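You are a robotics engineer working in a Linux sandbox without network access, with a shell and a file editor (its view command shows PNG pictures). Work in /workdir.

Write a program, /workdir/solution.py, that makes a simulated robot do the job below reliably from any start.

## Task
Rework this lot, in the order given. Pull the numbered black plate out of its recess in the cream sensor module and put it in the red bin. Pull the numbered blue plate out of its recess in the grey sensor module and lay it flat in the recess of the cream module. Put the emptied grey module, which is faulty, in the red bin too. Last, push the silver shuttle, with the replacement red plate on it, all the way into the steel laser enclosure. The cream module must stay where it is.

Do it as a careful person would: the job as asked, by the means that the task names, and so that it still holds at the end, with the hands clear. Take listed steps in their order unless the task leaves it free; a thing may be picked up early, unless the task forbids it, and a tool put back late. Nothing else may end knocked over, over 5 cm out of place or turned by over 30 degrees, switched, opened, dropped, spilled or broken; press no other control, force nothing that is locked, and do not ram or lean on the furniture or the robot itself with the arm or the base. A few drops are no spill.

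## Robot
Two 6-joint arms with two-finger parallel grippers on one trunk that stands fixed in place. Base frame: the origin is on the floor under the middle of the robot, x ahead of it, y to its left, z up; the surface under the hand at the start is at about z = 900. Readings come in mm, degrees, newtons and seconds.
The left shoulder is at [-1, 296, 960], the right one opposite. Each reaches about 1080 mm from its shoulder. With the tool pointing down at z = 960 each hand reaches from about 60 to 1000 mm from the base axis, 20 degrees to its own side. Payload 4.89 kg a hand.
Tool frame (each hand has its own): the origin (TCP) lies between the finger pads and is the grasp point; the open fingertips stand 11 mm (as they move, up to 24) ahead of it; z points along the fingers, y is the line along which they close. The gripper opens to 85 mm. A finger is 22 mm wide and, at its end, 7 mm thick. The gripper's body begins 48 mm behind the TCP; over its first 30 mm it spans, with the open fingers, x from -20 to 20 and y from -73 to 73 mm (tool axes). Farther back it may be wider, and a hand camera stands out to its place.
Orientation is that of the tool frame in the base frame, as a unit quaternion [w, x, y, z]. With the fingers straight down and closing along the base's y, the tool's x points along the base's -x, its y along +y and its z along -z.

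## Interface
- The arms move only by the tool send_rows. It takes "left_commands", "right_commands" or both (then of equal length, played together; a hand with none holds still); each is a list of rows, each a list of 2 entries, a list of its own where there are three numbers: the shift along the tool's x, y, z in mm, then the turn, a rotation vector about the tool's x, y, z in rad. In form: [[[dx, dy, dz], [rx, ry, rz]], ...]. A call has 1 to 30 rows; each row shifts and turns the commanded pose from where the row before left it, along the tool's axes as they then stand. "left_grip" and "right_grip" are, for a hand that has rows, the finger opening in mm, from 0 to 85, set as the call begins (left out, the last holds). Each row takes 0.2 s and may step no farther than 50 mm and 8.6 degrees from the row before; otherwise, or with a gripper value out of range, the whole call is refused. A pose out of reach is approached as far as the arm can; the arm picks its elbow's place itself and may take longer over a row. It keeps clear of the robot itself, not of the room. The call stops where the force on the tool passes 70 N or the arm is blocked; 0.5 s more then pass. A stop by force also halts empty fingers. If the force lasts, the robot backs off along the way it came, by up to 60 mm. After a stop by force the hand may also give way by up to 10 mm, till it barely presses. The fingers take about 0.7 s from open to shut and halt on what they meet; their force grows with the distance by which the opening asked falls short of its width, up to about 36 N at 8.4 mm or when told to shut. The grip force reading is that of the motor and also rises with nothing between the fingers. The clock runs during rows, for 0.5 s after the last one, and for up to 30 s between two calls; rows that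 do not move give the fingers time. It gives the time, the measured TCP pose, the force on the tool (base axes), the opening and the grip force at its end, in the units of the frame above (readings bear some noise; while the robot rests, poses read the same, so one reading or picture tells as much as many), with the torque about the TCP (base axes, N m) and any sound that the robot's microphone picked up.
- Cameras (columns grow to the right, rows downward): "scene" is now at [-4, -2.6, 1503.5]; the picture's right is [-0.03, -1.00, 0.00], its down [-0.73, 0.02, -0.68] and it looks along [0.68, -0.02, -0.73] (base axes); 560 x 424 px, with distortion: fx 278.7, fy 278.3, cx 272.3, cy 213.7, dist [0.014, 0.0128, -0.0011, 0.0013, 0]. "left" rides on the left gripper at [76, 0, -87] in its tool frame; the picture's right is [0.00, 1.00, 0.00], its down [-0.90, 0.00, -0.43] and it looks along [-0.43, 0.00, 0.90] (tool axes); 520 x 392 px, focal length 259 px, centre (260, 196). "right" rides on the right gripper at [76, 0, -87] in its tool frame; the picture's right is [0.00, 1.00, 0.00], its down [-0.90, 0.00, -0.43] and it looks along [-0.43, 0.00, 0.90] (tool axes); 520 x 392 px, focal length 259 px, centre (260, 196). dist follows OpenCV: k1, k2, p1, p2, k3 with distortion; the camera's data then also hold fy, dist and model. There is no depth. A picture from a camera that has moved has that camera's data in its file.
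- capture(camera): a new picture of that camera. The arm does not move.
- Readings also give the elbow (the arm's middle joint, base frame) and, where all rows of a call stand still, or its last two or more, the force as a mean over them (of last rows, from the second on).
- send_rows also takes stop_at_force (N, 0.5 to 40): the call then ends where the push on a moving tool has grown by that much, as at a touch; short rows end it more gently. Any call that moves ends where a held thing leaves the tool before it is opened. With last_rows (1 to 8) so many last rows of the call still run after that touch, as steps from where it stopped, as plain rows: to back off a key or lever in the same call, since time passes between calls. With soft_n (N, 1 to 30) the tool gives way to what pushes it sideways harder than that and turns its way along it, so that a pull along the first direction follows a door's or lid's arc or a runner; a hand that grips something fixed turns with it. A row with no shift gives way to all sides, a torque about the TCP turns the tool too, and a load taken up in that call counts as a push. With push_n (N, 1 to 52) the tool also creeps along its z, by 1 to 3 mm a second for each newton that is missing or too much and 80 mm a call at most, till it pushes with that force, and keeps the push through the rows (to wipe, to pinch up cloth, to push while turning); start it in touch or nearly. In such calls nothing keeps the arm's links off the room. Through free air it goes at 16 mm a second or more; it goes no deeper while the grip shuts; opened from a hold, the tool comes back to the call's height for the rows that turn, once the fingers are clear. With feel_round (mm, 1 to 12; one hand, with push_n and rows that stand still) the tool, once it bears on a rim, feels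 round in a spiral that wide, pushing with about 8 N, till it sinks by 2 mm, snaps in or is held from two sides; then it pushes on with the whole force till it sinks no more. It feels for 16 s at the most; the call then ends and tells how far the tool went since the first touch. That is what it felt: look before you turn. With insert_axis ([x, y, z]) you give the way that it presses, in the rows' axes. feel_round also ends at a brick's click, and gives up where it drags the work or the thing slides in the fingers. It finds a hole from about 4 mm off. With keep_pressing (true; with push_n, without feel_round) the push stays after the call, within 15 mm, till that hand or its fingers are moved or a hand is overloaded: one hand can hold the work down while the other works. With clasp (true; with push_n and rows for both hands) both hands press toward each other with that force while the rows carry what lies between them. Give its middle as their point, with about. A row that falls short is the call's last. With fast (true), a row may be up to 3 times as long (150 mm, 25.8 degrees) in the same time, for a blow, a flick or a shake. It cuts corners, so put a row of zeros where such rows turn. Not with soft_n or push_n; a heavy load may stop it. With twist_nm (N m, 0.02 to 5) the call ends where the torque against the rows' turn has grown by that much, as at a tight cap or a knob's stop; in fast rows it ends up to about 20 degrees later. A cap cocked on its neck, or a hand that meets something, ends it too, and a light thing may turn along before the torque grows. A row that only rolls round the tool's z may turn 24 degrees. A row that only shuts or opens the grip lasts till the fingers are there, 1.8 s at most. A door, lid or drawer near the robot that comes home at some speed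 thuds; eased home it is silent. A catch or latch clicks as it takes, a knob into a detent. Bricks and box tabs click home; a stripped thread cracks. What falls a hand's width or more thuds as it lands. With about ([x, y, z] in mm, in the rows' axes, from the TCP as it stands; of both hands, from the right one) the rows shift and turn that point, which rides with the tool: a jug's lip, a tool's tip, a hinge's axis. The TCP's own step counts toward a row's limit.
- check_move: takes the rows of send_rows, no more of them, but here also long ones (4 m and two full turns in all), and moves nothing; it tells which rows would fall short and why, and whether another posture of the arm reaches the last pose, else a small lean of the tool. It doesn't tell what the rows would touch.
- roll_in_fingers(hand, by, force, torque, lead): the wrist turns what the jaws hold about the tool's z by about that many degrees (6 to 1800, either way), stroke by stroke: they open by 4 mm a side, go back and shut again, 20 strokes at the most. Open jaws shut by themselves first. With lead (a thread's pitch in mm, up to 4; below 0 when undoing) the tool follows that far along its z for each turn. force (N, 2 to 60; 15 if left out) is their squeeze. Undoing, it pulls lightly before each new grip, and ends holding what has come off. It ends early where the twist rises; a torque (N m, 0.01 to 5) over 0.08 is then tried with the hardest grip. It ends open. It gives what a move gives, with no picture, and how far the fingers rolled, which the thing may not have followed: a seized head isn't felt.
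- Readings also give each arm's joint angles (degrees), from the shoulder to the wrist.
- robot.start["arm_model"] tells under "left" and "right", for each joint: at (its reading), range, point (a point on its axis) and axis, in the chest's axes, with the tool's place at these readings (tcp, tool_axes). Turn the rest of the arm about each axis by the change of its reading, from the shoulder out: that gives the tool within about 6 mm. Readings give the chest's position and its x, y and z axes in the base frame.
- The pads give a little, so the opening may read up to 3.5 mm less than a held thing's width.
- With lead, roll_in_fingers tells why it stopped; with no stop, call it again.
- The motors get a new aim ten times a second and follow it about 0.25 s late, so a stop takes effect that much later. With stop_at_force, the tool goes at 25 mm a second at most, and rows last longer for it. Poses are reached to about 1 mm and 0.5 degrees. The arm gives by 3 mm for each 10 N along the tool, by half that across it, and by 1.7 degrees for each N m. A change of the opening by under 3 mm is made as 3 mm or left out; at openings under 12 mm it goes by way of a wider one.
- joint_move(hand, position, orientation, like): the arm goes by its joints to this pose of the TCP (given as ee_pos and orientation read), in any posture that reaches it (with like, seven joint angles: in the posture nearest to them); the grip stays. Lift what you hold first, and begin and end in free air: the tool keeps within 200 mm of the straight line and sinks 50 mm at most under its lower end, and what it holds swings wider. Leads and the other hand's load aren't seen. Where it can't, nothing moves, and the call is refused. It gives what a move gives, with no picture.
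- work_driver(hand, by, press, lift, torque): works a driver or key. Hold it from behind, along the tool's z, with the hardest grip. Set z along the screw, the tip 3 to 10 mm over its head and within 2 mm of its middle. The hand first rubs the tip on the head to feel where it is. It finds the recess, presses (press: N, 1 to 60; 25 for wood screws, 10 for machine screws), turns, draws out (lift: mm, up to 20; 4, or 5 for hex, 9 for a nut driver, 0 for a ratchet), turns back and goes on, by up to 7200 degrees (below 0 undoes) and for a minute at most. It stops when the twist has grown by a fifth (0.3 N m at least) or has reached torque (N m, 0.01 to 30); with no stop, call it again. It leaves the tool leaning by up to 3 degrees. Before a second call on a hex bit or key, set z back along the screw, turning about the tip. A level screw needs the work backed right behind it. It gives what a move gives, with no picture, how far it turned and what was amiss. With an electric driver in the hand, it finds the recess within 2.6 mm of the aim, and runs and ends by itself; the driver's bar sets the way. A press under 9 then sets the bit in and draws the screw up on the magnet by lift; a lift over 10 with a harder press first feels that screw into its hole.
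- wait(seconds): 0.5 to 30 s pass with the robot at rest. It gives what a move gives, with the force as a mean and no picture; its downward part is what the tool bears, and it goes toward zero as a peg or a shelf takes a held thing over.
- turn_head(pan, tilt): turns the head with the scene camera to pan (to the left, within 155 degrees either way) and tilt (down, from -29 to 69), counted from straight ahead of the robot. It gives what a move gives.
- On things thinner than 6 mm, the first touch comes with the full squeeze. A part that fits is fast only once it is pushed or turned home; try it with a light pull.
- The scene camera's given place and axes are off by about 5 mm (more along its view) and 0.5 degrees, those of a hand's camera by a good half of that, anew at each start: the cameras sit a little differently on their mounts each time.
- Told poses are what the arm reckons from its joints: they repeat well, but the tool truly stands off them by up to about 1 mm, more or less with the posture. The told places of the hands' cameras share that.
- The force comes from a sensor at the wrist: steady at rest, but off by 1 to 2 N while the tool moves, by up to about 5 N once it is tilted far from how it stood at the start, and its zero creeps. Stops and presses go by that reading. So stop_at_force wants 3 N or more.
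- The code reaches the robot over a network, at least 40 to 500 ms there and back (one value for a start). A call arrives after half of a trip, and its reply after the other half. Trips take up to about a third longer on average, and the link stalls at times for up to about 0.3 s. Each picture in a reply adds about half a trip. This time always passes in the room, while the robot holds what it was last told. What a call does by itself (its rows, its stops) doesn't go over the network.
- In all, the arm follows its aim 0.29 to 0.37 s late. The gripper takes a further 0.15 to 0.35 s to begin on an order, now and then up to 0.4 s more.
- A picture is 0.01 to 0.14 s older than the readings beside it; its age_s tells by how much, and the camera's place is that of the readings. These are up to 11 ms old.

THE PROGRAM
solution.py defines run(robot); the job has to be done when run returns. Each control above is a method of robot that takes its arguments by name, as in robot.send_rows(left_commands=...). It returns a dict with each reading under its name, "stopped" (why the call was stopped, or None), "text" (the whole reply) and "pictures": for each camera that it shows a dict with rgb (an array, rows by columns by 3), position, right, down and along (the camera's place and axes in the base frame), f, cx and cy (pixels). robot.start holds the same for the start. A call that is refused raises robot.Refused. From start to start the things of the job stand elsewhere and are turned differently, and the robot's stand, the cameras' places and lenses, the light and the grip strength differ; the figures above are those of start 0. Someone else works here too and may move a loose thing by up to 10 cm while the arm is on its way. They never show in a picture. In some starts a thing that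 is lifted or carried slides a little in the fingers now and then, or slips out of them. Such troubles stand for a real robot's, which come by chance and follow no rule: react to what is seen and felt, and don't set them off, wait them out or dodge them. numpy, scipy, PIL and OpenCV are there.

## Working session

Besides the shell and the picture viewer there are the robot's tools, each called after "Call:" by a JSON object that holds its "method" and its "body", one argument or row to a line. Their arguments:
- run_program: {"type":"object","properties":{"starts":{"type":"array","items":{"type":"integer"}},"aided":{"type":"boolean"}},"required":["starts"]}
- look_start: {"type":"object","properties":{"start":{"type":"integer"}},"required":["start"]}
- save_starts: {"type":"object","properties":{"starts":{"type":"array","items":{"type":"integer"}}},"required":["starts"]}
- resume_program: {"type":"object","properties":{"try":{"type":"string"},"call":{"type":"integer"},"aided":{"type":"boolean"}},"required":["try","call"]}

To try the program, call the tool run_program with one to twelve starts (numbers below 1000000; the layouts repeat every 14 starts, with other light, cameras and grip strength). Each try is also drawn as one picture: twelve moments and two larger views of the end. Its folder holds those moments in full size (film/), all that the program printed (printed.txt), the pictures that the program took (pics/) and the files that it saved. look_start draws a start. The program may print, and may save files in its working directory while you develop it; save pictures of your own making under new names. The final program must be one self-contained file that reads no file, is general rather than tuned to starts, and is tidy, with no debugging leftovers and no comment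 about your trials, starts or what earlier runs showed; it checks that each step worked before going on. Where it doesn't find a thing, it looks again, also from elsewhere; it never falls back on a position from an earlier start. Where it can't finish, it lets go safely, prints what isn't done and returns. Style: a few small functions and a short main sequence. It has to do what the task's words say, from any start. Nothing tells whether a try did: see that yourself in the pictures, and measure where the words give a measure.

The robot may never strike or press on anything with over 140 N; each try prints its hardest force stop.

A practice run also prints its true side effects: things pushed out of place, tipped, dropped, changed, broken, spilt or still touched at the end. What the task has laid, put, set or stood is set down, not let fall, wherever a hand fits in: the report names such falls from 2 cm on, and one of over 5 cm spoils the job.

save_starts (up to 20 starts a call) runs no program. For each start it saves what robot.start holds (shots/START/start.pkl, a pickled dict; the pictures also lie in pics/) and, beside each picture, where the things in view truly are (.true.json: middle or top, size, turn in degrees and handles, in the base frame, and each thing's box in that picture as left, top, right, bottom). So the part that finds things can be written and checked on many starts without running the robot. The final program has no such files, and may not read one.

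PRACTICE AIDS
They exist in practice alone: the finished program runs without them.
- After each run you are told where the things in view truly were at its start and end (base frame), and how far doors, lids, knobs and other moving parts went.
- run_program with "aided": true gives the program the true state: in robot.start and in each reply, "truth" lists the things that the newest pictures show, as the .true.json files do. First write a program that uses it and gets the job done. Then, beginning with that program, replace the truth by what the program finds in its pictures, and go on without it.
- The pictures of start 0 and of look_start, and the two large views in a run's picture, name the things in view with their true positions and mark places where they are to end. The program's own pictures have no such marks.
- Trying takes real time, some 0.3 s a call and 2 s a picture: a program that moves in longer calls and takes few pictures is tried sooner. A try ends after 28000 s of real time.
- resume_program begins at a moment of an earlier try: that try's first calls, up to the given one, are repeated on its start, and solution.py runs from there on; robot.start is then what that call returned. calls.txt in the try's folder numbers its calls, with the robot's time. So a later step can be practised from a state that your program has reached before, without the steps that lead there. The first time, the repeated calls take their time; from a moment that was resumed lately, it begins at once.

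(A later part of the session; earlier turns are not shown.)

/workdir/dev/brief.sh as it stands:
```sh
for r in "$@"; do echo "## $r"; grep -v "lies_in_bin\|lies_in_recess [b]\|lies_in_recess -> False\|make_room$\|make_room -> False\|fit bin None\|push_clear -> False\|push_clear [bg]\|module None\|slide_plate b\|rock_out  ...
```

Call:
{"method": "run_program", "body": {
  "starts": [112,113,114,115,116,117,118,119,120,121,122,123],
  "aided": true
}}

```text
start 112: the program ran to its end; ended at 248 s after 119 calls; force stops 0; side effects: none; picture: runs/025_start112/film.png
truly, at the start (base frame, mm): marked plate middle [425.0, 201.0, 923.0], turned -90.0 degrees; reject bin middle [748.0, 214.0, 945.0], turned -176.0 degrees; marked plate middle [590.0, -20.0, 925.0], turned -90.0 degrees; recess of the cream module top [425.0, 201.0, 922.0], turned -90.0 degrees; sensor module middle [590.0, -20.0, 913.0], turned -90.0 degrees; marking shuttle middle [611.0, -284.0, 948.0], slid to 150.0 (shut 0.0, open 150.0); sensor module middle [425.0, 201.0, 911.0], turned -90.0 degrees; right lid screw of the cream module middle [425.0, 137.0, 928.0], turned to 0.0 degrees (shut 0.0, open 1800.0); laser shutter middle [614.0, -381.0, 1098.0], slid to 99.2 (shut 0.0, open 100.0); left lid screw of the cream module middle [425.0, 265.0, 928.0], turned to 0.0 degrees (shut 0.0, open 1800.0); blank plate middle [610.0, -320.0, 955.0], turned -90.0 degrees; electric screwdriver middle [875.0, -69.0, 1102.0], turned -90.0 degrees
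truly, at the end (base frame, mm): reject bin middle [748.0, 214.0, 945.0], turned -176.0 degrees; marked plate middle [425.0, 201.0, 923.0], turned -90.0 degrees; recess of the cream module top [424.0, 201.0, 922.0], turned -90.0 degrees; sensor module middle [748.0, 215.0, 920.0], turned -86.0 degrees; marking shuttle middle [611.0, -434.0, 948.0], slid to -0.0 (shut 0.0, open 150.0); sensor module middle [424.0, 201.0, 911.0], turned -90.0 degrees; laser shutter middle [614.0, -381.0, 1098.0], slid to 99.2 (shut 0.0, open 100.0)
truly, parts that move: marking shuttle slides from 0 (shut) to 150 (open) mm: 150 at the start, -0 to 150 on the way, -0 at the end; right lid screw of the cream module turns from 0 (shut) to 1800 (open) degrees: 0 at the start, 0 to 0 on the way, 0 at the end; laser shutter slides from 0 (shut) to 100 (open) mm: 99.2 at the start, 99.2 to 99.2 on the way, 99.2 at the end; left lid screw of the cream module turns from 0 (shut) to 1800 (open) degrees: 0 at the start, 0 to 0 on the way, 0 at the end; right lid screw of the grey module turns from 0 (shut) to 1800 (open) degrees: 0 at the start, 0 to 0 on the way, 0 at the end; left lid screw of the grey module turns from 0 (shut) to 1800 (open) degrees: 0 at the start, 0 to 0 on the way, 0 at the end

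start 113: the program ran to its end; ended at 199 s after 111 calls; force stops 0; side effects: none; picture: runs/025_start113/film.png
truly, at the start (base frame, mm): marked plate middle [425.0, 251.0, 923.0], turned -90.0 degrees; reject bin middle [756.0, 272.0, 945.0], turned -64.0 degrees; marked plate middle [590.0, 30.0, 925.0], turned -90.0 degrees; recess of the cream module top [425.0, 251.0, 922.0], turned -90.0 degrees; sensor module middle [590.0, 30.0, 913.0], turned -90.0 degrees; marking shuttle middle [611.0, -234.0, 948.0], slid to 150.0 (shut 0.0, open 150.0); sensor module middle [425.0, 251.0, 911.0], turned -90.0 degrees; right lid screw of the cream module middle [425.0, 187.0, 928.0], turned to 0.0 degrees (shut 0.0, open 1800.0); left lid screw of the cream module middle [425.0, 315.0, 928.0], turned to 0.0 degrees (shut 0.0, open 1800.0); laser shutter middle [614.0, -331.0, 1098.0], slid to 99.2 (shut 0.0, open 100.0); right lid screw of the grey module middle [590.0, -34.0, 930.0], turned to 0.0 degrees (shut 0.0, open 1800.0); blank plate middle [610.0, -270.0, 955.0], turned -90.0 degrees; blue slotted tray middle [597.0, 567.0, 930.0], turned -90.0 degrees
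truly, at the end (base frame, mm): marked plate middle [754.0, 273.0, 905.0], turned -65.0 degrees; reject bin middle [756.0, 272.0, 945.0], turned -64.0 degrees; marked plate middle [424.0, 252.0, 923.0], turned -90.0 degrees; recess of the cream module top [425.0, 251.0, 922.0], turned -90.0 degrees; sensor module middle [755.0, 272.0, 920.0], turned 25.0 degrees; marking shuttle middle [611.0, -384.0, 948.0], slid to -0.0 (shut 0.0, open 150.0); sensor module middle [425.0, 251.0, 911.0], turned -90.0 degrees; laser shutter middle [614.0, -331.0, 1098.0], slid to 99.2 (shut 0.0, open 100.0); electric screwdriver middle [875.0, -19.0, 1102.0], turned -90.0 degrees
truly, parts that move: marking shuttle slides from 0 (shut) to 150 (open) mm: 150 at the start, -0 to 150 on the way, -0 at the end; right lid screw of the cream module turns from 0 (shut) to 1800 (open) degrees: 0 at the start, 0 to 0 on the way, 0 at the end; left lid screw of the cream module turns from 0 (shut) to 1800 (open) degrees: 0 at the start, 0 to 0 on the way, 0 at the end; laser shutter slides from 0 (shut) to 100 (open) mm: 99.2 at the start, 99.2 to 99.2 on the way, 99.2 at the end; right lid screw of the grey module turns from 0 (shut) to 1800 (open) degrees: 0 at the start, 0 to 0 on the way, 0 at the end; left lid screw of the grey module turns from 0 (shut) to 1800 (open) degrees: 0 at the start, 0 to 0 on the way, 0 at the end

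start 114: the program ran to its end; ended at 251 s after 120 calls; force stops 0; side effects: none; picture: runs/025_start114/film.png
truly, at the start (base frame, mm): marked plate middle [425.0, 251.0, 923.0], turned -90.0 degrees; reject bin middle [727.0, 149.0, 945.0], turned 176.0 degrees; marked plate middle [590.0, 30.0, 925.0], turned -90.0 degrees; recess of the cream module top [425.0, 251.0, 922.0], turned -90.0 degrees; sensor module middle [590.0, 30.0, 913.0], turned -90.0 degrees; marking shuttle middle [611.0, -234.0, 948.0], slid to 150.0 (shut 0.0, open 150.0); sensor module middle [425.0, 251.0, 911.0], turned -90.0 degrees; left lid screw of the cream module middle [425.0, 315.0, 928.0], turned to 0.0 degrees (shut 0.0, open 1800.0); right lid screw of the cream module middle [425.0, 187.0, 928.0], turned to 0.0 degrees (shut 0.0, open 1800.0); laser shutter middle [614.0, -331.0, 1098.0], slid to 99.2 (shut 0.0, open 100.0); blue slotted tray middle [597.0, 567.0, 930.0], turned -90.0 degrees
truly, at the end (base frame, mm): reject bin middle [727.0, 149.0, 945.0], turned 176.0 degrees; marked plate middle [424.0, 252.0, 923.0], turned -90.0 degrees; recess of the cream module top [424.0, 251.0, 922.0], turned -90.0 degrees; sensor module middle [727.0, 149.0, 920.0], turned -94.0 degrees; marking shuttle middle [611.0, -384.0, 948.0], slid to -0.0 (shut 0.0, open 150.0); sensor module middle [424.0, 251.0, 911.0], turned -90.0 degrees; laser shutter middle [614.0, -331.0, 1098.0], slid to 99.2 (shut 0.0, open 100.0); electric screwdriver middle [875.0, -19.0, 1102.0], turned -90.0 degrees
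truly, parts that move: marking shuttle slides from 0 (shut) to 150 (open) mm: 150 at the start, -0 to 150 on the way, -0 at the end; left lid screw of the cream module turns from 0 (shut) to 1800 (open) degrees: 0 at the start, 0 to 0 on the way, 0 at the end; right lid screw of the cream module turns from 0 (shut) to 1800 (open) degrees: 0 at the start, 0 to 0 on the way, 0 at the end; laser shutter slides from 0 (shut) to 100 (open) mm: 99.2 at the start, 99.2 to 99.2 on the way, 99.2 at the end; left lid screw of the grey module turns from 0 (shut) to 1800 (open) degrees: 0 at the start, 0 to 0 on the way, 0 at the end; right lid screw of the grey module turns from 0 (shut) to 1800 (open) degrees: 0 at the start, 0 to 0 on the way, 0 at the end

start 115: the program ran to its end; ended at 262 s after 153 calls; force stops 0; side effects: marked was dropped, not set down; marked doesn't lie flat; picture: runs/025_start115/film.png
truly, at the start (base frame, mm): marked plate middle [425.0, 251.0, 923.0], turned -90.0 degrees; reject bin middle [785.0, 136.0, 945.0], turned 19.0 degrees; marked plate middle [590.0, 30.0, 925.0], turned -90.0 degrees; recess of the cream module top [425.0, 251.0, 922.0], turned -90.0 degrees; sensor module middle [590.0, 30.0, 913.0], turned -90.0 degrees; marking shuttle middle [611.0, -234.0, 948.0], slid to 150.0 (shut 0.0, open 150.0); sensor module middle [425.0, 251.0, 911.0], turned -90.0 degrees; laser shutter middle [614.0, -331.0, 1098.0], slid to 99.2 (shut 0.0, open 100.0); blank plate middle [610.0, -270.0, 955.0], turned -90.0 degrees
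truly, at the end (base frame, mm): marked plate middle [784.0, 137.0, 905.0], turned 19.0 degrees; reject bin middle [785.0, 136.0, 945.0], turned 19.0 degrees; marked plate middle [472.0, 258.0, 914.0], turned -92.0 degrees; recess of the cream module top [424.0, 251.0, 922.0], turned -90.0 degrees; sensor module middle [590.0, 30.0, 913.0], turned -90.0 degrees; marking shuttle middle [611.0, -234.0, 948.0], slid to 150.0 (shut 0.0, open 150.0); sensor module middle [424.0, 251.0, 911.0], turned -90.0 degrees; right lid screw of the cream module middle [424.0, 187.0, 928.0], turned to 0.0 degrees (shut 0.0, open 1800.0); left lid screw of the grey module middle [590.0, 94.0, 930.0], turned to 0.0 degrees (shut 0.0, open 1800.0); right lid screw of the grey module middle [590.0, -34.0, 930.0], turned to 0.0 degrees (shut 0.0, open 1800.0); laser shutter middle [614.0, -331.0, 1098.0], slid to 99.2 (shut 0.0, open 100.0); electric screwdriver middle [875.0, -19.0, 1102.0], turned -90.0 degrees
truly, parts that move: marking shuttle slides from 0 (shut) to 150 (open) mm: 150 at the start, 150 to 150 on the way, 150 at the end; laser shutter slides from 0 (shut) to 100 (open) mm: 99.2 at the start, 99.2 to 99.2 on the way, 99.2 at the end; right lid screw of the cream module turns from 0 (shut) to 1800 (open) degrees: 0 at the start, 0 to 0 on the way, 0 at the end; left lid screw of the cream module turns from 0 (shut) to 1800 (open) degrees: 0 at the start, 0 to 0 on the way, 0 at the end; left lid screw of the grey module turns from 0 (shut) to 1800 (open) degrees: 0 at the start, 0 to 0 on the way, 0 at the end; right lid screw of the grey module turns from 0 (shut) to 1800 (open) degrees: 0 at the start, 0 to 0 on the way, 0 at the end
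Stopped: the blue plate was not found. Not done: blue plate into the cream module; grey module into the bin; shuttle into the enclosure.

start 116: the program ran to its end; ended at 253 s after 139 calls; force stops 0; side effects: none; picture: runs/025_start116/film.png
truly, at the start (base frame, mm): marked plate middle [425.0, 251.0, 923.0], turned -90.0 degrees; reject bin middle [737.0, 283.0, 945.0], turned -80.0 degrees; marked plate middle [590.0, 30.0, 925.0], turned -90.0 degrees; recess of the cream module top [425.0, 251.0, 922.0], turned -90.0 degrees; sensor module middle [590.0, 30.0, 913.0], turned -90.0 degrees; marking shuttle middle [611.0, -234.0, 948.0], slid to 150.0 (shut 0.0, open 150.0); sensor module middle [425.0, 251.0, 911.0], turned -90.0 degrees; laser shutter middle [614.0, -331.0, 1098.0], slid to 99.2 (shut 0.0, open 100.0); blank plate middle [610.0, -270.0, 955.0], turned -90.0 degrees; right lid screw of the cream module middle [425.0, 187.0, 928.0], turned to 0.0 degrees (shut 0.0, open 1800.0)
truly, at the end (base frame, mm): marked plate middle [639.0, 288.0, 905.0], turned -81.0 degrees; reject bin middle [640.0, 287.0, 945.0], turned -80.0 degrees; marked plate middle [424.0, 252.0, 923.0], turned -90.0 degrees; recess of the cream module top [425.0, 251.0, 922.0], turned -90.0 degrees; sensor module middle [638.0, 287.0, 920.0], turned 10.0 degrees; marking shuttle middle [611.0, -384.0, 948.0], slid to -0.0 (shut 0.0, open 150.0); sensor module middle [425.0, 251.0, 911.0], turned -90.0 degrees; laser shutter middle [614.0, -331.0, 1098.0], slid to 99.2 (shut 0.0, open 100.0); electric screwdriver middle [875.0, -19.0, 1102.0], turned -90.0 degrees
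truly, parts that move: marking shuttle slides from 0 (shut) to 150 (open) mm: 150 at the start, -0 to 150 on the way, -0 at the end; laser shutter slides from 0 (shut) to 100 (open) mm: 99.2 at the start, 99.2 to 99.2 on the way, 99.2 at the end; right lid screw of the cream module turns from 0 (shut) to 1800 (open) degrees: 0 at the start, 0 to 0 on the way, 0 at the end; left lid screw of the cream module turns from 0 (shut) to 1800 (open) degrees: 0 at the start, 0 to 0 on the way, 0 at the end; right lid screw of the grey module turns from 0 (shut) to 1800 (open) degrees: 0 at the start, 0 to 0 on the way, 0 at the end; left lid screw of the grey module turns from 0 (shut) to 1800 (open) degrees: 0 at the start, 0 to 0 on the way, 0 at the end

start 117: the program ran to its end; ended at 214 s after 115 calls; force stops 0; side effects: none; picture: runs/025_start117/film.png
truly, at the start (base frame, mm): marked plate middle [425.0, 201.0, 923.0], turned -90.0 degrees; reject bin middle [730.0, 235.0, 945.0], turned 58.0 degrees; marked plate middle [590.0, -20.0, 925.0], turned -90.0 degrees; recess of the cream module top [425.0, 201.0, 922.0], turned -90.0 degrees; sensor module middle [590.0, -20.0, 913.0], turned -90.0 degrees; marking shuttle middle [611.0, -284.0, 948.0], slid to 150.0 (shut 0.0, open 150.0); sensor module middle [425.0, 201.0, 911.0], turned -90.0 degrees; laser shutter middle [614.0, -381.0, 1098.0], slid to 99.2 (shut 0.0, open 100.0); blank plate middle [610.0, -320.0, 955.0], turned -90.0 degrees; right lid screw of the cream module middle [425.0, 137.0, 928.0], turned to 0.0 degrees (shut 0.0, open 1800.0); left lid screw of the cream module middle [425.0, 265.0, 928.0], turned to 0.0 degrees (shut 0.0, open 1800.0); electric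 screwdriver middle [875.0, -69.0, 1102.0], turned -90.0 degrees
truly, at the end (base frame, mm): reject bin middle [668.0, 237.0, 945.0], turned 59.0 degrees; marked plate middle [424.0, 201.0, 923.0], turned -90.0 degrees; recess of the cream module top [424.0, 201.0, 922.0], turned -90.0 degrees; sensor module middle [668.0, 237.0, 920.0], turned -30.0 degrees; marking shuttle middle [611.0, -434.0, 948.0], slid to -0.0 (shut 0.0, open 150.0); sensor module middle [424.0, 201.0, 911.0], turned -90.0 degrees; laser shutter middle [614.0, -381.0, 1098.0], slid to 99.2 (shut 0.0, open 100.0)
truly, parts that move: marking shuttle slides from 0 (shut) to 150 (open) mm: 150 at the start, -0 to 150 on the way, -0 at the end; laser shutter slides from 0 (shut) to 100 (open) mm: 99.2 at the start, 99.2 to 99.2 on the way, 99.2 at the end; right lid screw of the cream module turns from 0 (shut) to 1800 (open) degrees: 0 at the start, 0 to 0 on the way, 0 at the end; left lid screw of the cream module turns from 0 (shut) to 1800 (open) degrees: 0 at the start, 0 to 0 on the way, 0 at the end; left lid screw of the grey module turns from 0 (shut) to 1800 (open) degrees: 0 at the start, 0 to 0 on the way, 0 at the end; right lid screw of the grey module turns from 0 (shut) to 1800 (open) degrees: 0 at the start, 0 to 0 on the way, 0 at the end

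start 118: the program ran to its end; ended at 205 s after 113 calls; force stops 0; side effects: none; picture: runs/025_start118/film.png
truly, at the start (base frame, mm): marked plate middle [475.0, 201.0, 923.0], turned -90.0 degrees; reject bin middle [807.0, 261.0, 945.0], turned 88.0 degrees; marked plate middle [640.0, -20.0, 925.0], turned -90.0 degrees; recess of the cream module top [475.0, 201.0, 922.0], turned -90.0 degrees; sensor module middle [640.0, -20.0, 913.0], turned -90.0 degrees; marking shuttle middle [661.0, -284.0, 948.0], slid to 150.0 (shut 0.0, open 150.0); sensor module middle [475.0, 201.0, 911.0], turned -90.0 degrees; laser shutter middle [664.0, -381.0, 1098.0], slid to 99.2 (shut 0.0, open 100.0)
truly, at the end (base frame, mm): reject bin middle [807.0, 261.0, 945.0], turned 88.0 degrees; marked plate middle [475.0, 203.0, 923.0], turned -90.0 degrees; recess of the cream module top [474.0, 201.0, 922.0], turned -90.0 degrees; sensor module middle [808.0, 261.0, 920.0], turned -3.0 degrees; marking shuttle middle [661.0, -434.0, 948.0], slid to -0.0 (shut 0.0, open 150.0); sensor module middle [474.0, 201.0, 911.0], turned -90.0 degrees
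truly, parts that move: marking shuttle slides from 0 (shut) to 150 (open) mm: 150 at the start, -0 to 150 on the way, -0 at the end; laser shutter slides from 0 (shut) to 100 (open) mm: 99.2 at the start, 99.2 to 99.2 on the way, 99.2 at the end; left lid screw of the cream module turns from 0 (shut) to 1800 (open) degrees: 0 at the start, 0 to 0 on the way, 0 at the end; right lid screw of the cream module turns from 0 (shut) to 1800 (open) degrees: 0 at the start, 0 to 0 on the way, 0 at the end; right lid screw of the grey module turns from 0 (shut) to 1800 (open) degrees: 0 at the start, 0 to 0 on the way, 0 at the end; left lid screw of the grey module turns from 0 (shut) to 1800 (open) degrees: 0 at the start, 0 to 0 on the way, 0 at the end

start 119: the program ran to its end; ended at 270 s after 129 calls; force stops 0; side effects: none; picture: runs/025_start119/film.png
truly, at the start (base frame, mm): marked plate middle [475.0, 301.0, 923.0], turned -90.0 degrees; reject bin middle [702.0, 280.0, 945.0], turned 167.0 degrees; marked plate middle [640.0, 80.0, 925.0], turned -90.0 degrees; recess of the cream module top [475.0, 301.0, 922.0], turned -90.0 degrees; sensor module middle [640.0, 80.0, 913.0], turned -90.0 degrees; marking shuttle middle [661.0, -184.0, 948.0], slid to 150.0 (shut 0.0, open 150.0); sensor module middle [475.0, 301.0, 911.0], turned -90.0 degrees; laser shutter middle [664.0, -281.0, 1098.0], slid to 99.2 (shut 0.0, open 100.0); right lid screw of the cream module middle [475.0, 237.0, 928.0], turned to 0.0 degrees (shut 0.0, open 1800.0); blank plate middle [660.0, -220.0, 955.0], turned -90.0 degrees; blue slotted tray middle [647.0, 617.0, 930.0], turned -90.0 degrees
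truly, at the end (base frame, mm): reject bin middle [645.0, 329.0, 945.0], turned 165.0 degrees; marked plate middle [474.0, 302.0, 923.0], turned -89.0 degrees; recess of the cream module top [475.0, 301.0, 922.0], turned -90.0 degrees; sensor module middle [646.0, 329.0, 920.0], turned -105.0 degrees; marking shuttle middle [661.0, -334.0, 948.0], slid to -0.0 (shut 0.0, open 150.0); sensor module middle [475.0, 301.0, 911.0], turned -90.0 degrees; laser shutter middle [664.0, -281.0, 1098.0], slid to 99.2 (shut 0.0, open 100.0)
truly, parts that move: marking shuttle slides from 0 (shut) to 150 (open) mm: 150 at the start, -0 to 150 on the way, -0 at the end; laser shutter slides from 0 (shut) to 100 (open) mm: 99.2 at the start, 99.2 to 99.2 on the way, 99.2 at the end; right lid screw of the cream module turns from 0 (shut) to 1800 (open) degrees: 0 at the start, 0 to 0 on the way, 0 at the end; left lid screw of the cream module turns from 0 (shut) to 1800 (open) degrees: 0 at the start, 0 to 0 on the way, 0 at the end; left lid screw of the grey module turns from 0 (shut) to 1800 (open) degrees: 0 at the start, 0 to 0 on the way, 0 at the end; right lid screw of the grey module turns from 0 (shut) to 1800 (open) degrees: 0 at the start, 0 to 0 on the way, 0 at the end

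start 120: the program ran to its end; ended at 206 s after 113 calls; force stops 0; side effects: none; picture: runs/025_start120/film.png
truly, at the start (base frame, mm): marked plate middle [425.0, 251.0, 923.0], turned -90.0 degrees; reject bin middle [619.0, 240.0, 945.0], turned -41.0 degrees; marked plate middle [590.0, 30.0, 925.0], turned -90.0 degrees; recess of the cream module top [425.0, 251.0, 922.0], turned -90.0 degrees; sensor module middle [590.0, 30.0, 913.0], turned -90.0 degrees; marking shuttle middle [611.0, -234.0, 948.0], slid to 150.0 (shut 0.0, open 150.0); sensor module middle [425.0, 251.0, 911.0], turned -90.0 degrees; right lid screw of the cream module middle [425.0, 187.0, 928.0], turned to 0.0 degrees (shut 0.0, open 1800.0); left lid screw of the cream module middle [425.0, 315.0, 928.0], turned to 0.0 degrees (shut 0.0, open 1800.0); laser shutter middle [614.0, -331.0, 1098.0], slid to 99.2 (shut 0.0, open 100.0); right lid screw of the grey module middle [590.0, -34.0, 930.0], turned to 0.0 degrees (shut 0.0, open 1800.0); blank plate middle [610.0, -270.0, 955.0], turned -90.0 degrees; blue slotted tray middle [597.0, 567.0, 930.0], turned -90.0 degrees; electric screwdriver middle [875.0, -19.0, 1102.0], turned -90.0 degrees
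truly, at the end (base frame, mm): marked plate middle [617.0, 241.0, 905.0], turned -42.0 degrees; reject bin middle [619.0, 240.0, 945.0], turned -41.0 degrees; marked plate middle [424.0, 253.0, 923.0], turned -90.0 degrees; recess of the cream module top [425.0, 251.0, 922.0], turned -90.0 degrees; sensor module middle [618.0, 239.0, 920.0], turned 49.0 degrees; marking shuttle middle [611.0, -384.0, 948.0], slid to -0.0 (shut 0.0, open 150.0); sensor module middle [425.0, 251.0, 911.0], turned -90.0 degrees; laser shutter middle [614.0, -331.0, 1098.0], slid to 99.2 (shut 0.0, open 100.0); electric screwdriver middle [875.0, -19.0, 1102.0], turned -90.0 degrees
truly, parts that move: marking shuttle slides from 0 (shut) to 150 (open) mm: 150 at the start, -0 to 150 on the way, -0 at the end; right lid screw of the cream module turns from 0 (shut) to 1800 (open) degrees: 0 at the start, 0 to 0 on the way, 0 at the end; left lid screw of the cream module turns from 0 (shut) to 1800 (open) degrees: 0 at the start, 0 to 0 on the way, 0 at the end; laser shutter slides from 0 (shut) to 100 (open) mm: 99.2 at the start, 99.2 to 99.2 on the way, 99.2 at the end; right lid screw of the grey module turns from 0 (shut) to 1800 (open) degrees: 0 at the start, 0 to 0 on the way, 0 at the end; left lid screw of the grey module turns from 0 (shut) to 1800 (open) degrees: 0 at the start, 0 to 0 on the way, 0 at the end

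start 121: the program ran to its end; ended at 239 s after 123 calls; force stops 0; side effects: none; picture: runs/025_start121/film.png
truly, at the start (base frame, mm): marked plate middle [425.0, 251.0, 923.0], turned -90.0 degrees; reject bin middle [633.0, 259.0, 945.0], turned -103.0 degrees; marked plate middle [590.0, 30.0, 925.0], turned -90.0 degrees; recess of the cream module top [425.0, 251.0, 922.0], turned -90.0 degrees; sensor module middle [590.0, 30.0, 913.0], turned -90.0 degrees; marking shuttle middle [611.0, -234.0, 948.0], slid to 150.0 (shut 0.0, open 150.0); sensor module middle [425.0, 251.0, 911.0], turned -90.0 degrees; laser shutter middle [614.0, -331.0, 1098.0], slid to 99.2 (shut 0.0, open 100.0); blank plate middle [610.0, -270.0, 955.0], turned -90.0 degrees
truly, at the end (base frame, mm): marked plate middle [633.0, 260.0, 905.0], turned -103.0 degrees; reject bin middle [633.0, 259.0, 945.0], turned -103.0 degrees; marked plate middle [425.0, 251.0, 923.0], turned -90.0 degrees; recess of the cream module top [424.0, 251.0, 922.0], turned -90.0 degrees; sensor module middle [635.0, 259.0, 920.0], turned -13.0 degrees; marking shuttle middle [611.0, -384.0, 948.0], slid to -0.0 (shut 0.0, open 150.0); sensor module middle [424.0, 251.0, 911.0], turned -90.0 degrees; laser shutter middle [614.0, -331.0, 1098.0], slid to 99.2 (shut 0.0, open 100.0); electric screwdriver middle [875.0, -19.0, 1102.0], turned -90.0 degrees
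truly, parts that move: marking shuttle slides from 0 (shut) to 150 (open) mm: 150 at the start, -0 to 150 on the way, -0 at the end; laser shutter slides from 0 (shut) to 100 (open) mm: 99.2 at the start, 99.2 to 99.2 on the way, 99.2 at the end; right lid screw of the cream module turns from 0 (shut) to 1800 (open) degrees: 0 at the start, 0 to 0 on the way, 0 at the end; left lid screw of the cream module turns from 0 (shut) to 1800 (open) degrees: 0 at the start, 0 to 0 on the way, 0 at the end; left lid screw of the grey module turns from 0 (shut) to 1800 (open) degrees: 0 at the start, 0 to 0 on the way, 0 at the end; right lid screw of the grey module turns from 0 (shut) to 1800 (open) degrees: 0 at the start, 0 to 0 on the way, 0 at the end

start 122: the program ran to its end; ended at 191 s after 98 calls; force stops 0; side effects: none; picture: runs/025_start122/film.png
truly, at the start (base frame, mm): marked plate middle [425.0, 251.0, 923.0], turned -90.0 degrees; reject bin middle [740.0, 219.0, 945.0], turned 103.0 degrees; marked plate middle [590.0, 30.0, 925.0], turned -90.0 degrees; recess of the cream module top [425.0, 251.0, 922.0], turned -90.0 degrees; sensor module middle [590.0, 30.0, 913.0], turned -90.0 degrees; marking shuttle middle [611.0, -234.0, 948.0], slid to 150.0 (shut 0.0, open 150.0); sensor module middle [425.0, 251.0, 911.0], turned -90.0 degrees; laser shutter middle [614.0, -331.0, 1098.0], slid to 99.2 (shut 0.0, open 100.0); blank plate middle [610.0, -270.0, 955.0], turned -90.0 degrees
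truly, at the end (base frame, mm): marked plate middle [574.0, 239.0, 901.0], turned -84.0 degrees; reject bin middle [740.0, 219.0, 945.0], turned 103.0 degrees; marked plate middle [590.0, 30.0, 925.0], turned -90.0 degrees; recess of the cream module top [425.0, 251.0, 922.0], turned -90.0 degrees; sensor module middle [590.0, 30.0, 913.0], turned -90.0 degrees; marking shuttle middle [611.0, -234.0, 948.0], slid to 150.0 (shut 0.0, open 150.0); sensor module middle [425.0, 251.0, 911.0], turned -90.0 degrees; right lid screw of the cream module middle [425.0, 187.0, 928.0], turned to 0.0 degrees (shut 0.0, open 1800.0); left lid screw of the grey module middle [590.0, 94.0, 930.0], turned to 0.0 degrees (shut 0.0, open 1800.0); right lid screw of the grey module middle [590.0, -34.0, 930.0], turned to 0.0 degrees (shut 0.0, open 1800.0); left lid screw of the cream module middle [426.0, 315.0, 928.0], turned to 0.0 degrees (shut 0.0, open 1800.0); laser shutter middle [614.0, -331.0, 1098.0], slid to 99.2 (shut 0.0, open 100.0); electric screwdriver middle [875.0, -19.0, 1102.0], turned -90.0 degrees
truly, parts that move: marking shuttle slides from 0 (shut) to 150 (open) mm: 150 at the start, 150 to 150 on the way, 150 at the end; laser shutter slides from 0 (shut) to 100 (open) mm: 99.2 at the start, 99.2 to 99.2 on the way, 99.2 at the end; right lid screw of the cream module turns from 0 (shut) to 1800 (open) degrees: 0 at the start, 0 to 0 on the way, 0 at the end; left lid screw of the cream module turns from 0 (shut) to 1800 (open) degrees: 0 at the start, 0 to 0 on the way, 0 at the end; left lid screw of the grey module turns from 0 (shut) to 1800 (open) degrees: 0 at the start, 0 to 0 on the way, 0 at the end; right lid screw of the grey module turns from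 0 (shut) to 1800 (open) degrees: 0 at the start, 0 to 0 on the way, 0 at the end
Stopped: the black plate could not be put in its place. Not done: black plate into the bin; blue plate into the cream module; grey module into the bin; shuttle into the enclosure.

start 123: the program ran to its end; ended at 400 s after 206 calls; force stops 0; side effects: marked was dropped, not set down; marked plate was let fall 6 cm into its place; picture: runs/025_start123/film.png
truly, at the start (base frame, mm): marked plate middle [425.0, 201.0, 923.0], turned -90.0 degrees; reject bin middle [757.0, 157.0, 945.0], turned -142.0 degrees; marked plate middle [590.0, -20.0, 925.0], turned -90.0 degrees; recess of the cream module top [425.0, 201.0, 922.0], turned -90.0 degrees; sensor module middle [590.0, -20.0, 913.0], turned -90.0 degrees; marking shuttle middle [611.0, -284.0, 948.0], slid to 150.0 (shut 0.0, open 150.0); sensor module middle [425.0, 201.0, 911.0], turned -90.0 degrees; laser shutter middle [614.0, -381.0, 1098.0], slid to 99.2 (shut 0.0, open 100.0); blank plate middle [610.0, -320.0, 955.0], turned -90.0 degrees
truly, at the end (base frame, mm): reject bin middle [686.0, 217.0, 945.0], turned -141.0 degrees; marked plate middle [425.0, 201.0, 923.0], turned -90.0 degrees; recess of the cream module top [425.0, 201.0, 922.0], turned -90.0 degrees; sensor module middle [684.0, 220.0, 920.0], turned -51.0 degrees; marking shuttle middle [611.0, -434.0, 948.0], slid to -0.0 (shut 0.0, open 150.0); sensor module middle [425.0, 201.0, 911.0], turned -90.0 degrees; laser shutter middle [614.0, -381.0, 1098.0], slid to 99.2 (shut 0.0, open 100.0)
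truly, parts that move: marking shuttle slides from 0 (shut) to 150 (open) mm: 150 at the start, -0 to 150 on the way, -0 at the end; laser shutter slides from 0 (shut) to 100 (open) mm: 99.2 at the start, 99.2 to 99.2 on the way, 99.2 at the end; left lid screw of the cream module turns from 0 (shut) to 1800 (open) degrees: 0 at the start, 0 to 0 on the way, 0 at the end; right lid screw of the cream module turns from 0 (shut) to 1800 (open) degrees: 0 at the start, 0 to 0 on the way, 0 at the end; left lid screw of the grey module turns from 0 (shut) to 1800 (open) degrees: 0 at the start, 0 to 0 on the way, 0 at the end; right lid screw of the grey module turns from 0 (shut) to 1800 (open) degrees: 0 at the start, 0 to 0 on the way, 0 at the end
```

```bash
cd /workdir; for s in 112 113 114 115 116 117 118 119 120 121 122 123; do echo "# $s $(grep -c 'slide_plate [bl]' runs/025_start$s/log.txt) slides"; grep -B2 -A3 "left the tool" runs/025_start$s/log.txt | grep "left the tool\|fit\|-> True" | sed -E 's/ score ([0-9.]+)[0-9. ]*/ s \1 /; s/ +/ /g; s/ F \[.*//; s/stopped in row.*left the tool[^[]*/LEFT /' | cut -c1-110; done
```

```text
# 112 3 slides
# 113 3 slides
# 114 3 slides
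# 115 3 slides
 158.0 rock_out -> True
 159.6 stop LEFT [ 590.1 30.8 1041.6] gap 22.5
 160.7 #20 fit blue plate [508.2 29.2 906.9 91.2 -1.0 3.6] s 0.95 err [1.2 2.2 4.4] yaw -0.8 tilt 180
 163.4 #21 fit blue plate [506.7 29.6 909.0 91.5 -2.5 1.5] s 0.95 err [-0.3 2.6 6.5] yaw -0.5 tilt 180
 201.8 pinch_up -> True
 203.3 stop LEFT [ 441.2 11.0 1041.3] gap 20.1
 205.0 #24 fit blue plate [437.9 33.3 907.8 96.0 -2.5 1.0] s 0.96 err [-0.1 1.3 5.3] yaw 0.0 tilt 180
 207.1 #25 fit blue plate [437.7 33.7 908.4 96.0 -2.3 0.2] s 0.96 err [-0.3 1.7 5.9] yaw -0.0 tilt 180
 224.7 pinch_up -> True
 230.3 stop LEFT [424.9 252.3 998.7] gap 31.2
 232.9 #26 fit blue plate None s 0.35 
 238.4 #28 fit blue plate None s 0.42 
# 116 3 slides
# 117 3 slides
# 118 3 slides
# 119 3 slides
# 120 3 slides
# 121 3 slides
 165.3 take_module -> True
 167.3 stop LEFT [ 590.4 31.3 1043.6] gap 35.1
 168.7 #19 fit grey module [602.8 31.2 927.7 89.7 0.0 0.0] s 0.76 err [0.8 1.2 1.2] yaw -0.3 tilt 0
 170.8 #20 fit grey module [602.8 31.2 928.0 89.7 0.0 0.0] s 0.74 err [0.8 1.2 1.5] yaw -0.3 tilt 0
# 122 1 slides
 64.9 rock_out -> True
 68.8 stop LEFT ['heard: thud'] [ 618.3 236.6 1044.9] gap 10.5
 70.5 #9 fit black plate [573.7 239.3 902.5 95.8 0.5 -0.4] s 0.66 err [-0.3 0.3 0.0] yaw -0.2 tilt 0
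 72.6 #10 fit black plate [574.2 238.6 901.2 95.6 0.4 0.4] s 0.57 err [ 0.2 -0.4 -1.3] yaw -0.4 tilt 0
# 123 5 slides
 110.7 rock_out -> True
 112.5 stop LEFT [ 425.1 201.1 1045.0] gap 36.0
 114.3 #12 fit black plate [427.9 202.3 925.9 -93.5 1.4 -0.5] s 0.65 err [ 0.9 -0.7 -0.6] yaw 0.5 tilt 2
 160.9 #17 fit bin [686.3 216.1 990.3 309.5 0.0 0.0] s 0.69 err [ 0.3 -0.9 0.3] yaw 0.5 tilt 0
 160.9 #17 fit black plate [ 679.8 209.7 1032.3 39.7 -0.0 -0.2] s 0.77 err [ 1.8 -0.3 0.8] yaw 0.7 tilt 1
 168.1 stop LEFT [686.9 216.5 968.8] gap 23.1
 171.7 #18 fit black plate [680.5 222.4 905.8 45.5 0.0 0.3] s 0.55 err [ 1.5 -0.6 -0.7] yaw 0.5 tilt 0
 206.4 rock_out -> True
 210.4 stop LEFT ['heard: thud'] [ 500.2 100.1 1044.3] gap 11.5
 211.8 #22 fit blue plate [522.0 72.3 903.5 90.2 0.0 0.6] s 0.53 err [ 1.0 -0.7 1.0] yaw 0.2 tilt 0
 214.3 #23 fit blue plate [522.1 72.4 902.5 90.0 -1.0 1.1] s 0.60 err [ 1.1 -0.6 -0.0] yaw -0.0 tilt 0
 327.0 take_module -> True
 328.6 stop LEFT [ 594.0 -21.2 1008.1] gap 29.7
 331.1 #34 fit grey module [593.8 -20.4 927.4 -91.2 0.0 0.0] s 0.78 err [ 0.8 -0.4 0.9] yaw 0.8 tilt 0
```

```bash
cd /workdir; sh dev/brief.sh 025_start122 | sed -n '/LEFT/,$p' | head -14; echo; sh dev/brief.sh 025_start115 | sed -n '/lay_in/,$p' | head -50
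```

```text
 68.8 stop LEFT ['heard: thud'] [ 618.3 236.6 1044.9] gap 10.5
 68.8 put_in_bin RAISED Slipped()
 70.5 #9 fit black plate [573.7 239.3 902.5 95.8 0.5 -0.4] s 0.66 err [-0.3 0.3 0.0] yaw -0.2 tilt 0
 72.6 #10 fit black plate [574.2 238.6 901.2 95.6 0.4 0.4] s 0.57 err [ 0.2 -0.4 -1.3] yaw -0.4 tilt 0
 72.6 pinch_up black plate
 79.9 stop touch [574.5 238.3 964.6] gap 58.5
 79.9 pinch_up -> False
 82.6 #11 fit black plate [574.1 238.8 901.7 95.7 0.2 0.1] s 0.56 err [ 0.1 -0.2 -0.8] yaw -0.3 tilt 0
 82.6 pinch_up black plate
 89.9 stop touch [574.2 238.1 964.8] gap 58.5
 89.9 pinch_up -> False
 93.2 #12 fit black plate [574.2 238.7 901.4 95.7 0.1 0.1] s 0.53 err [ 0.2 -0.3 -1.1] yaw -0.3 tilt 0
 93.2 pinch_up black plate
 100.6 stop touch [574.1 239.0 964.5] gap 57.9

 158.0 lay_in_recess blue plate
 159.6 stop LEFT [ 590.1 30.8 1041.6] gap 22.5
 159.6 lay_in_recess RAISED Slipped()
 160.7 #20 fit blue plate [508.2 29.2 906.9 91.2 -1.0 3.6] s 0.95 err [1.2 2.2 4.4] yaw -0.8 tilt 180
 163.4 #21 fit blue plate [506.7 29.6 909.0 91.5 -2.5 1.5] s 0.95 err [-0.3 2.6 6.5] yaw -0.5 tilt 180
 163.4 pinch_up blue plate
 175.3 stop touch [507.3 28.6 919.5] gap 58.5
 179.5 pinch_up RAISED Slipped()
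 182.7 #22 fit blue plate [441.9 11.6 907.1 95.3 -0.5 3.1] s 0.95 err [0.9 2.6 4.6] yaw -0.7 tilt 180
 185.0 #23 fit blue plate [440.7 11.2 908.3 95.5 -2.1 0.2] s 0.97 err [-0.3 2.2 5.8] yaw -0.5 tilt 180
 185.0 pinch_up blue plate
 195.8 stop touch [440.8 10.9 919.4] gap 58.5
 201.8 pinch_up -> True
 201.8 lay_in_recess blue plate
 203.3 stop LEFT [ 441.2 11.0 1041.3] gap 20.1
 203.3 lay_in_recess RAISED Slipped()
 205.0 #24 fit blue plate [437.9 33.3 907.8 96.0 -2.5 1.0] s 0.96 err [-0.1 1.3 5.3] yaw 0.0 tilt 180
 207.1 #25 fit blue plate [437.7 33.7 908.4 96.0 -2.3 0.2] s 0.96 err [-0.3 1.7 5.9] yaw -0.0 tilt 180
 207.1 pinch_up blue plate
 218.8 stop touch [438.0 34.3 919.5] gap 57.9
 224.7 pinch_up -> True
 224.7 lay_in_recess blue plate
 230.3 stop LEFT [424.9 252.3 998.7] gap 31.2
 230.3 lay_in_recess RAISED Slipped()
 232.9 #26 fit blue plate None s 0.35 
 238.4 #28 fit blue plate None s 0.42 
 246.9 #30 fit blue plate None s 0.50 
 252.8 #32 fit blue plate None s 0.35 
 257.9 withdraw
```

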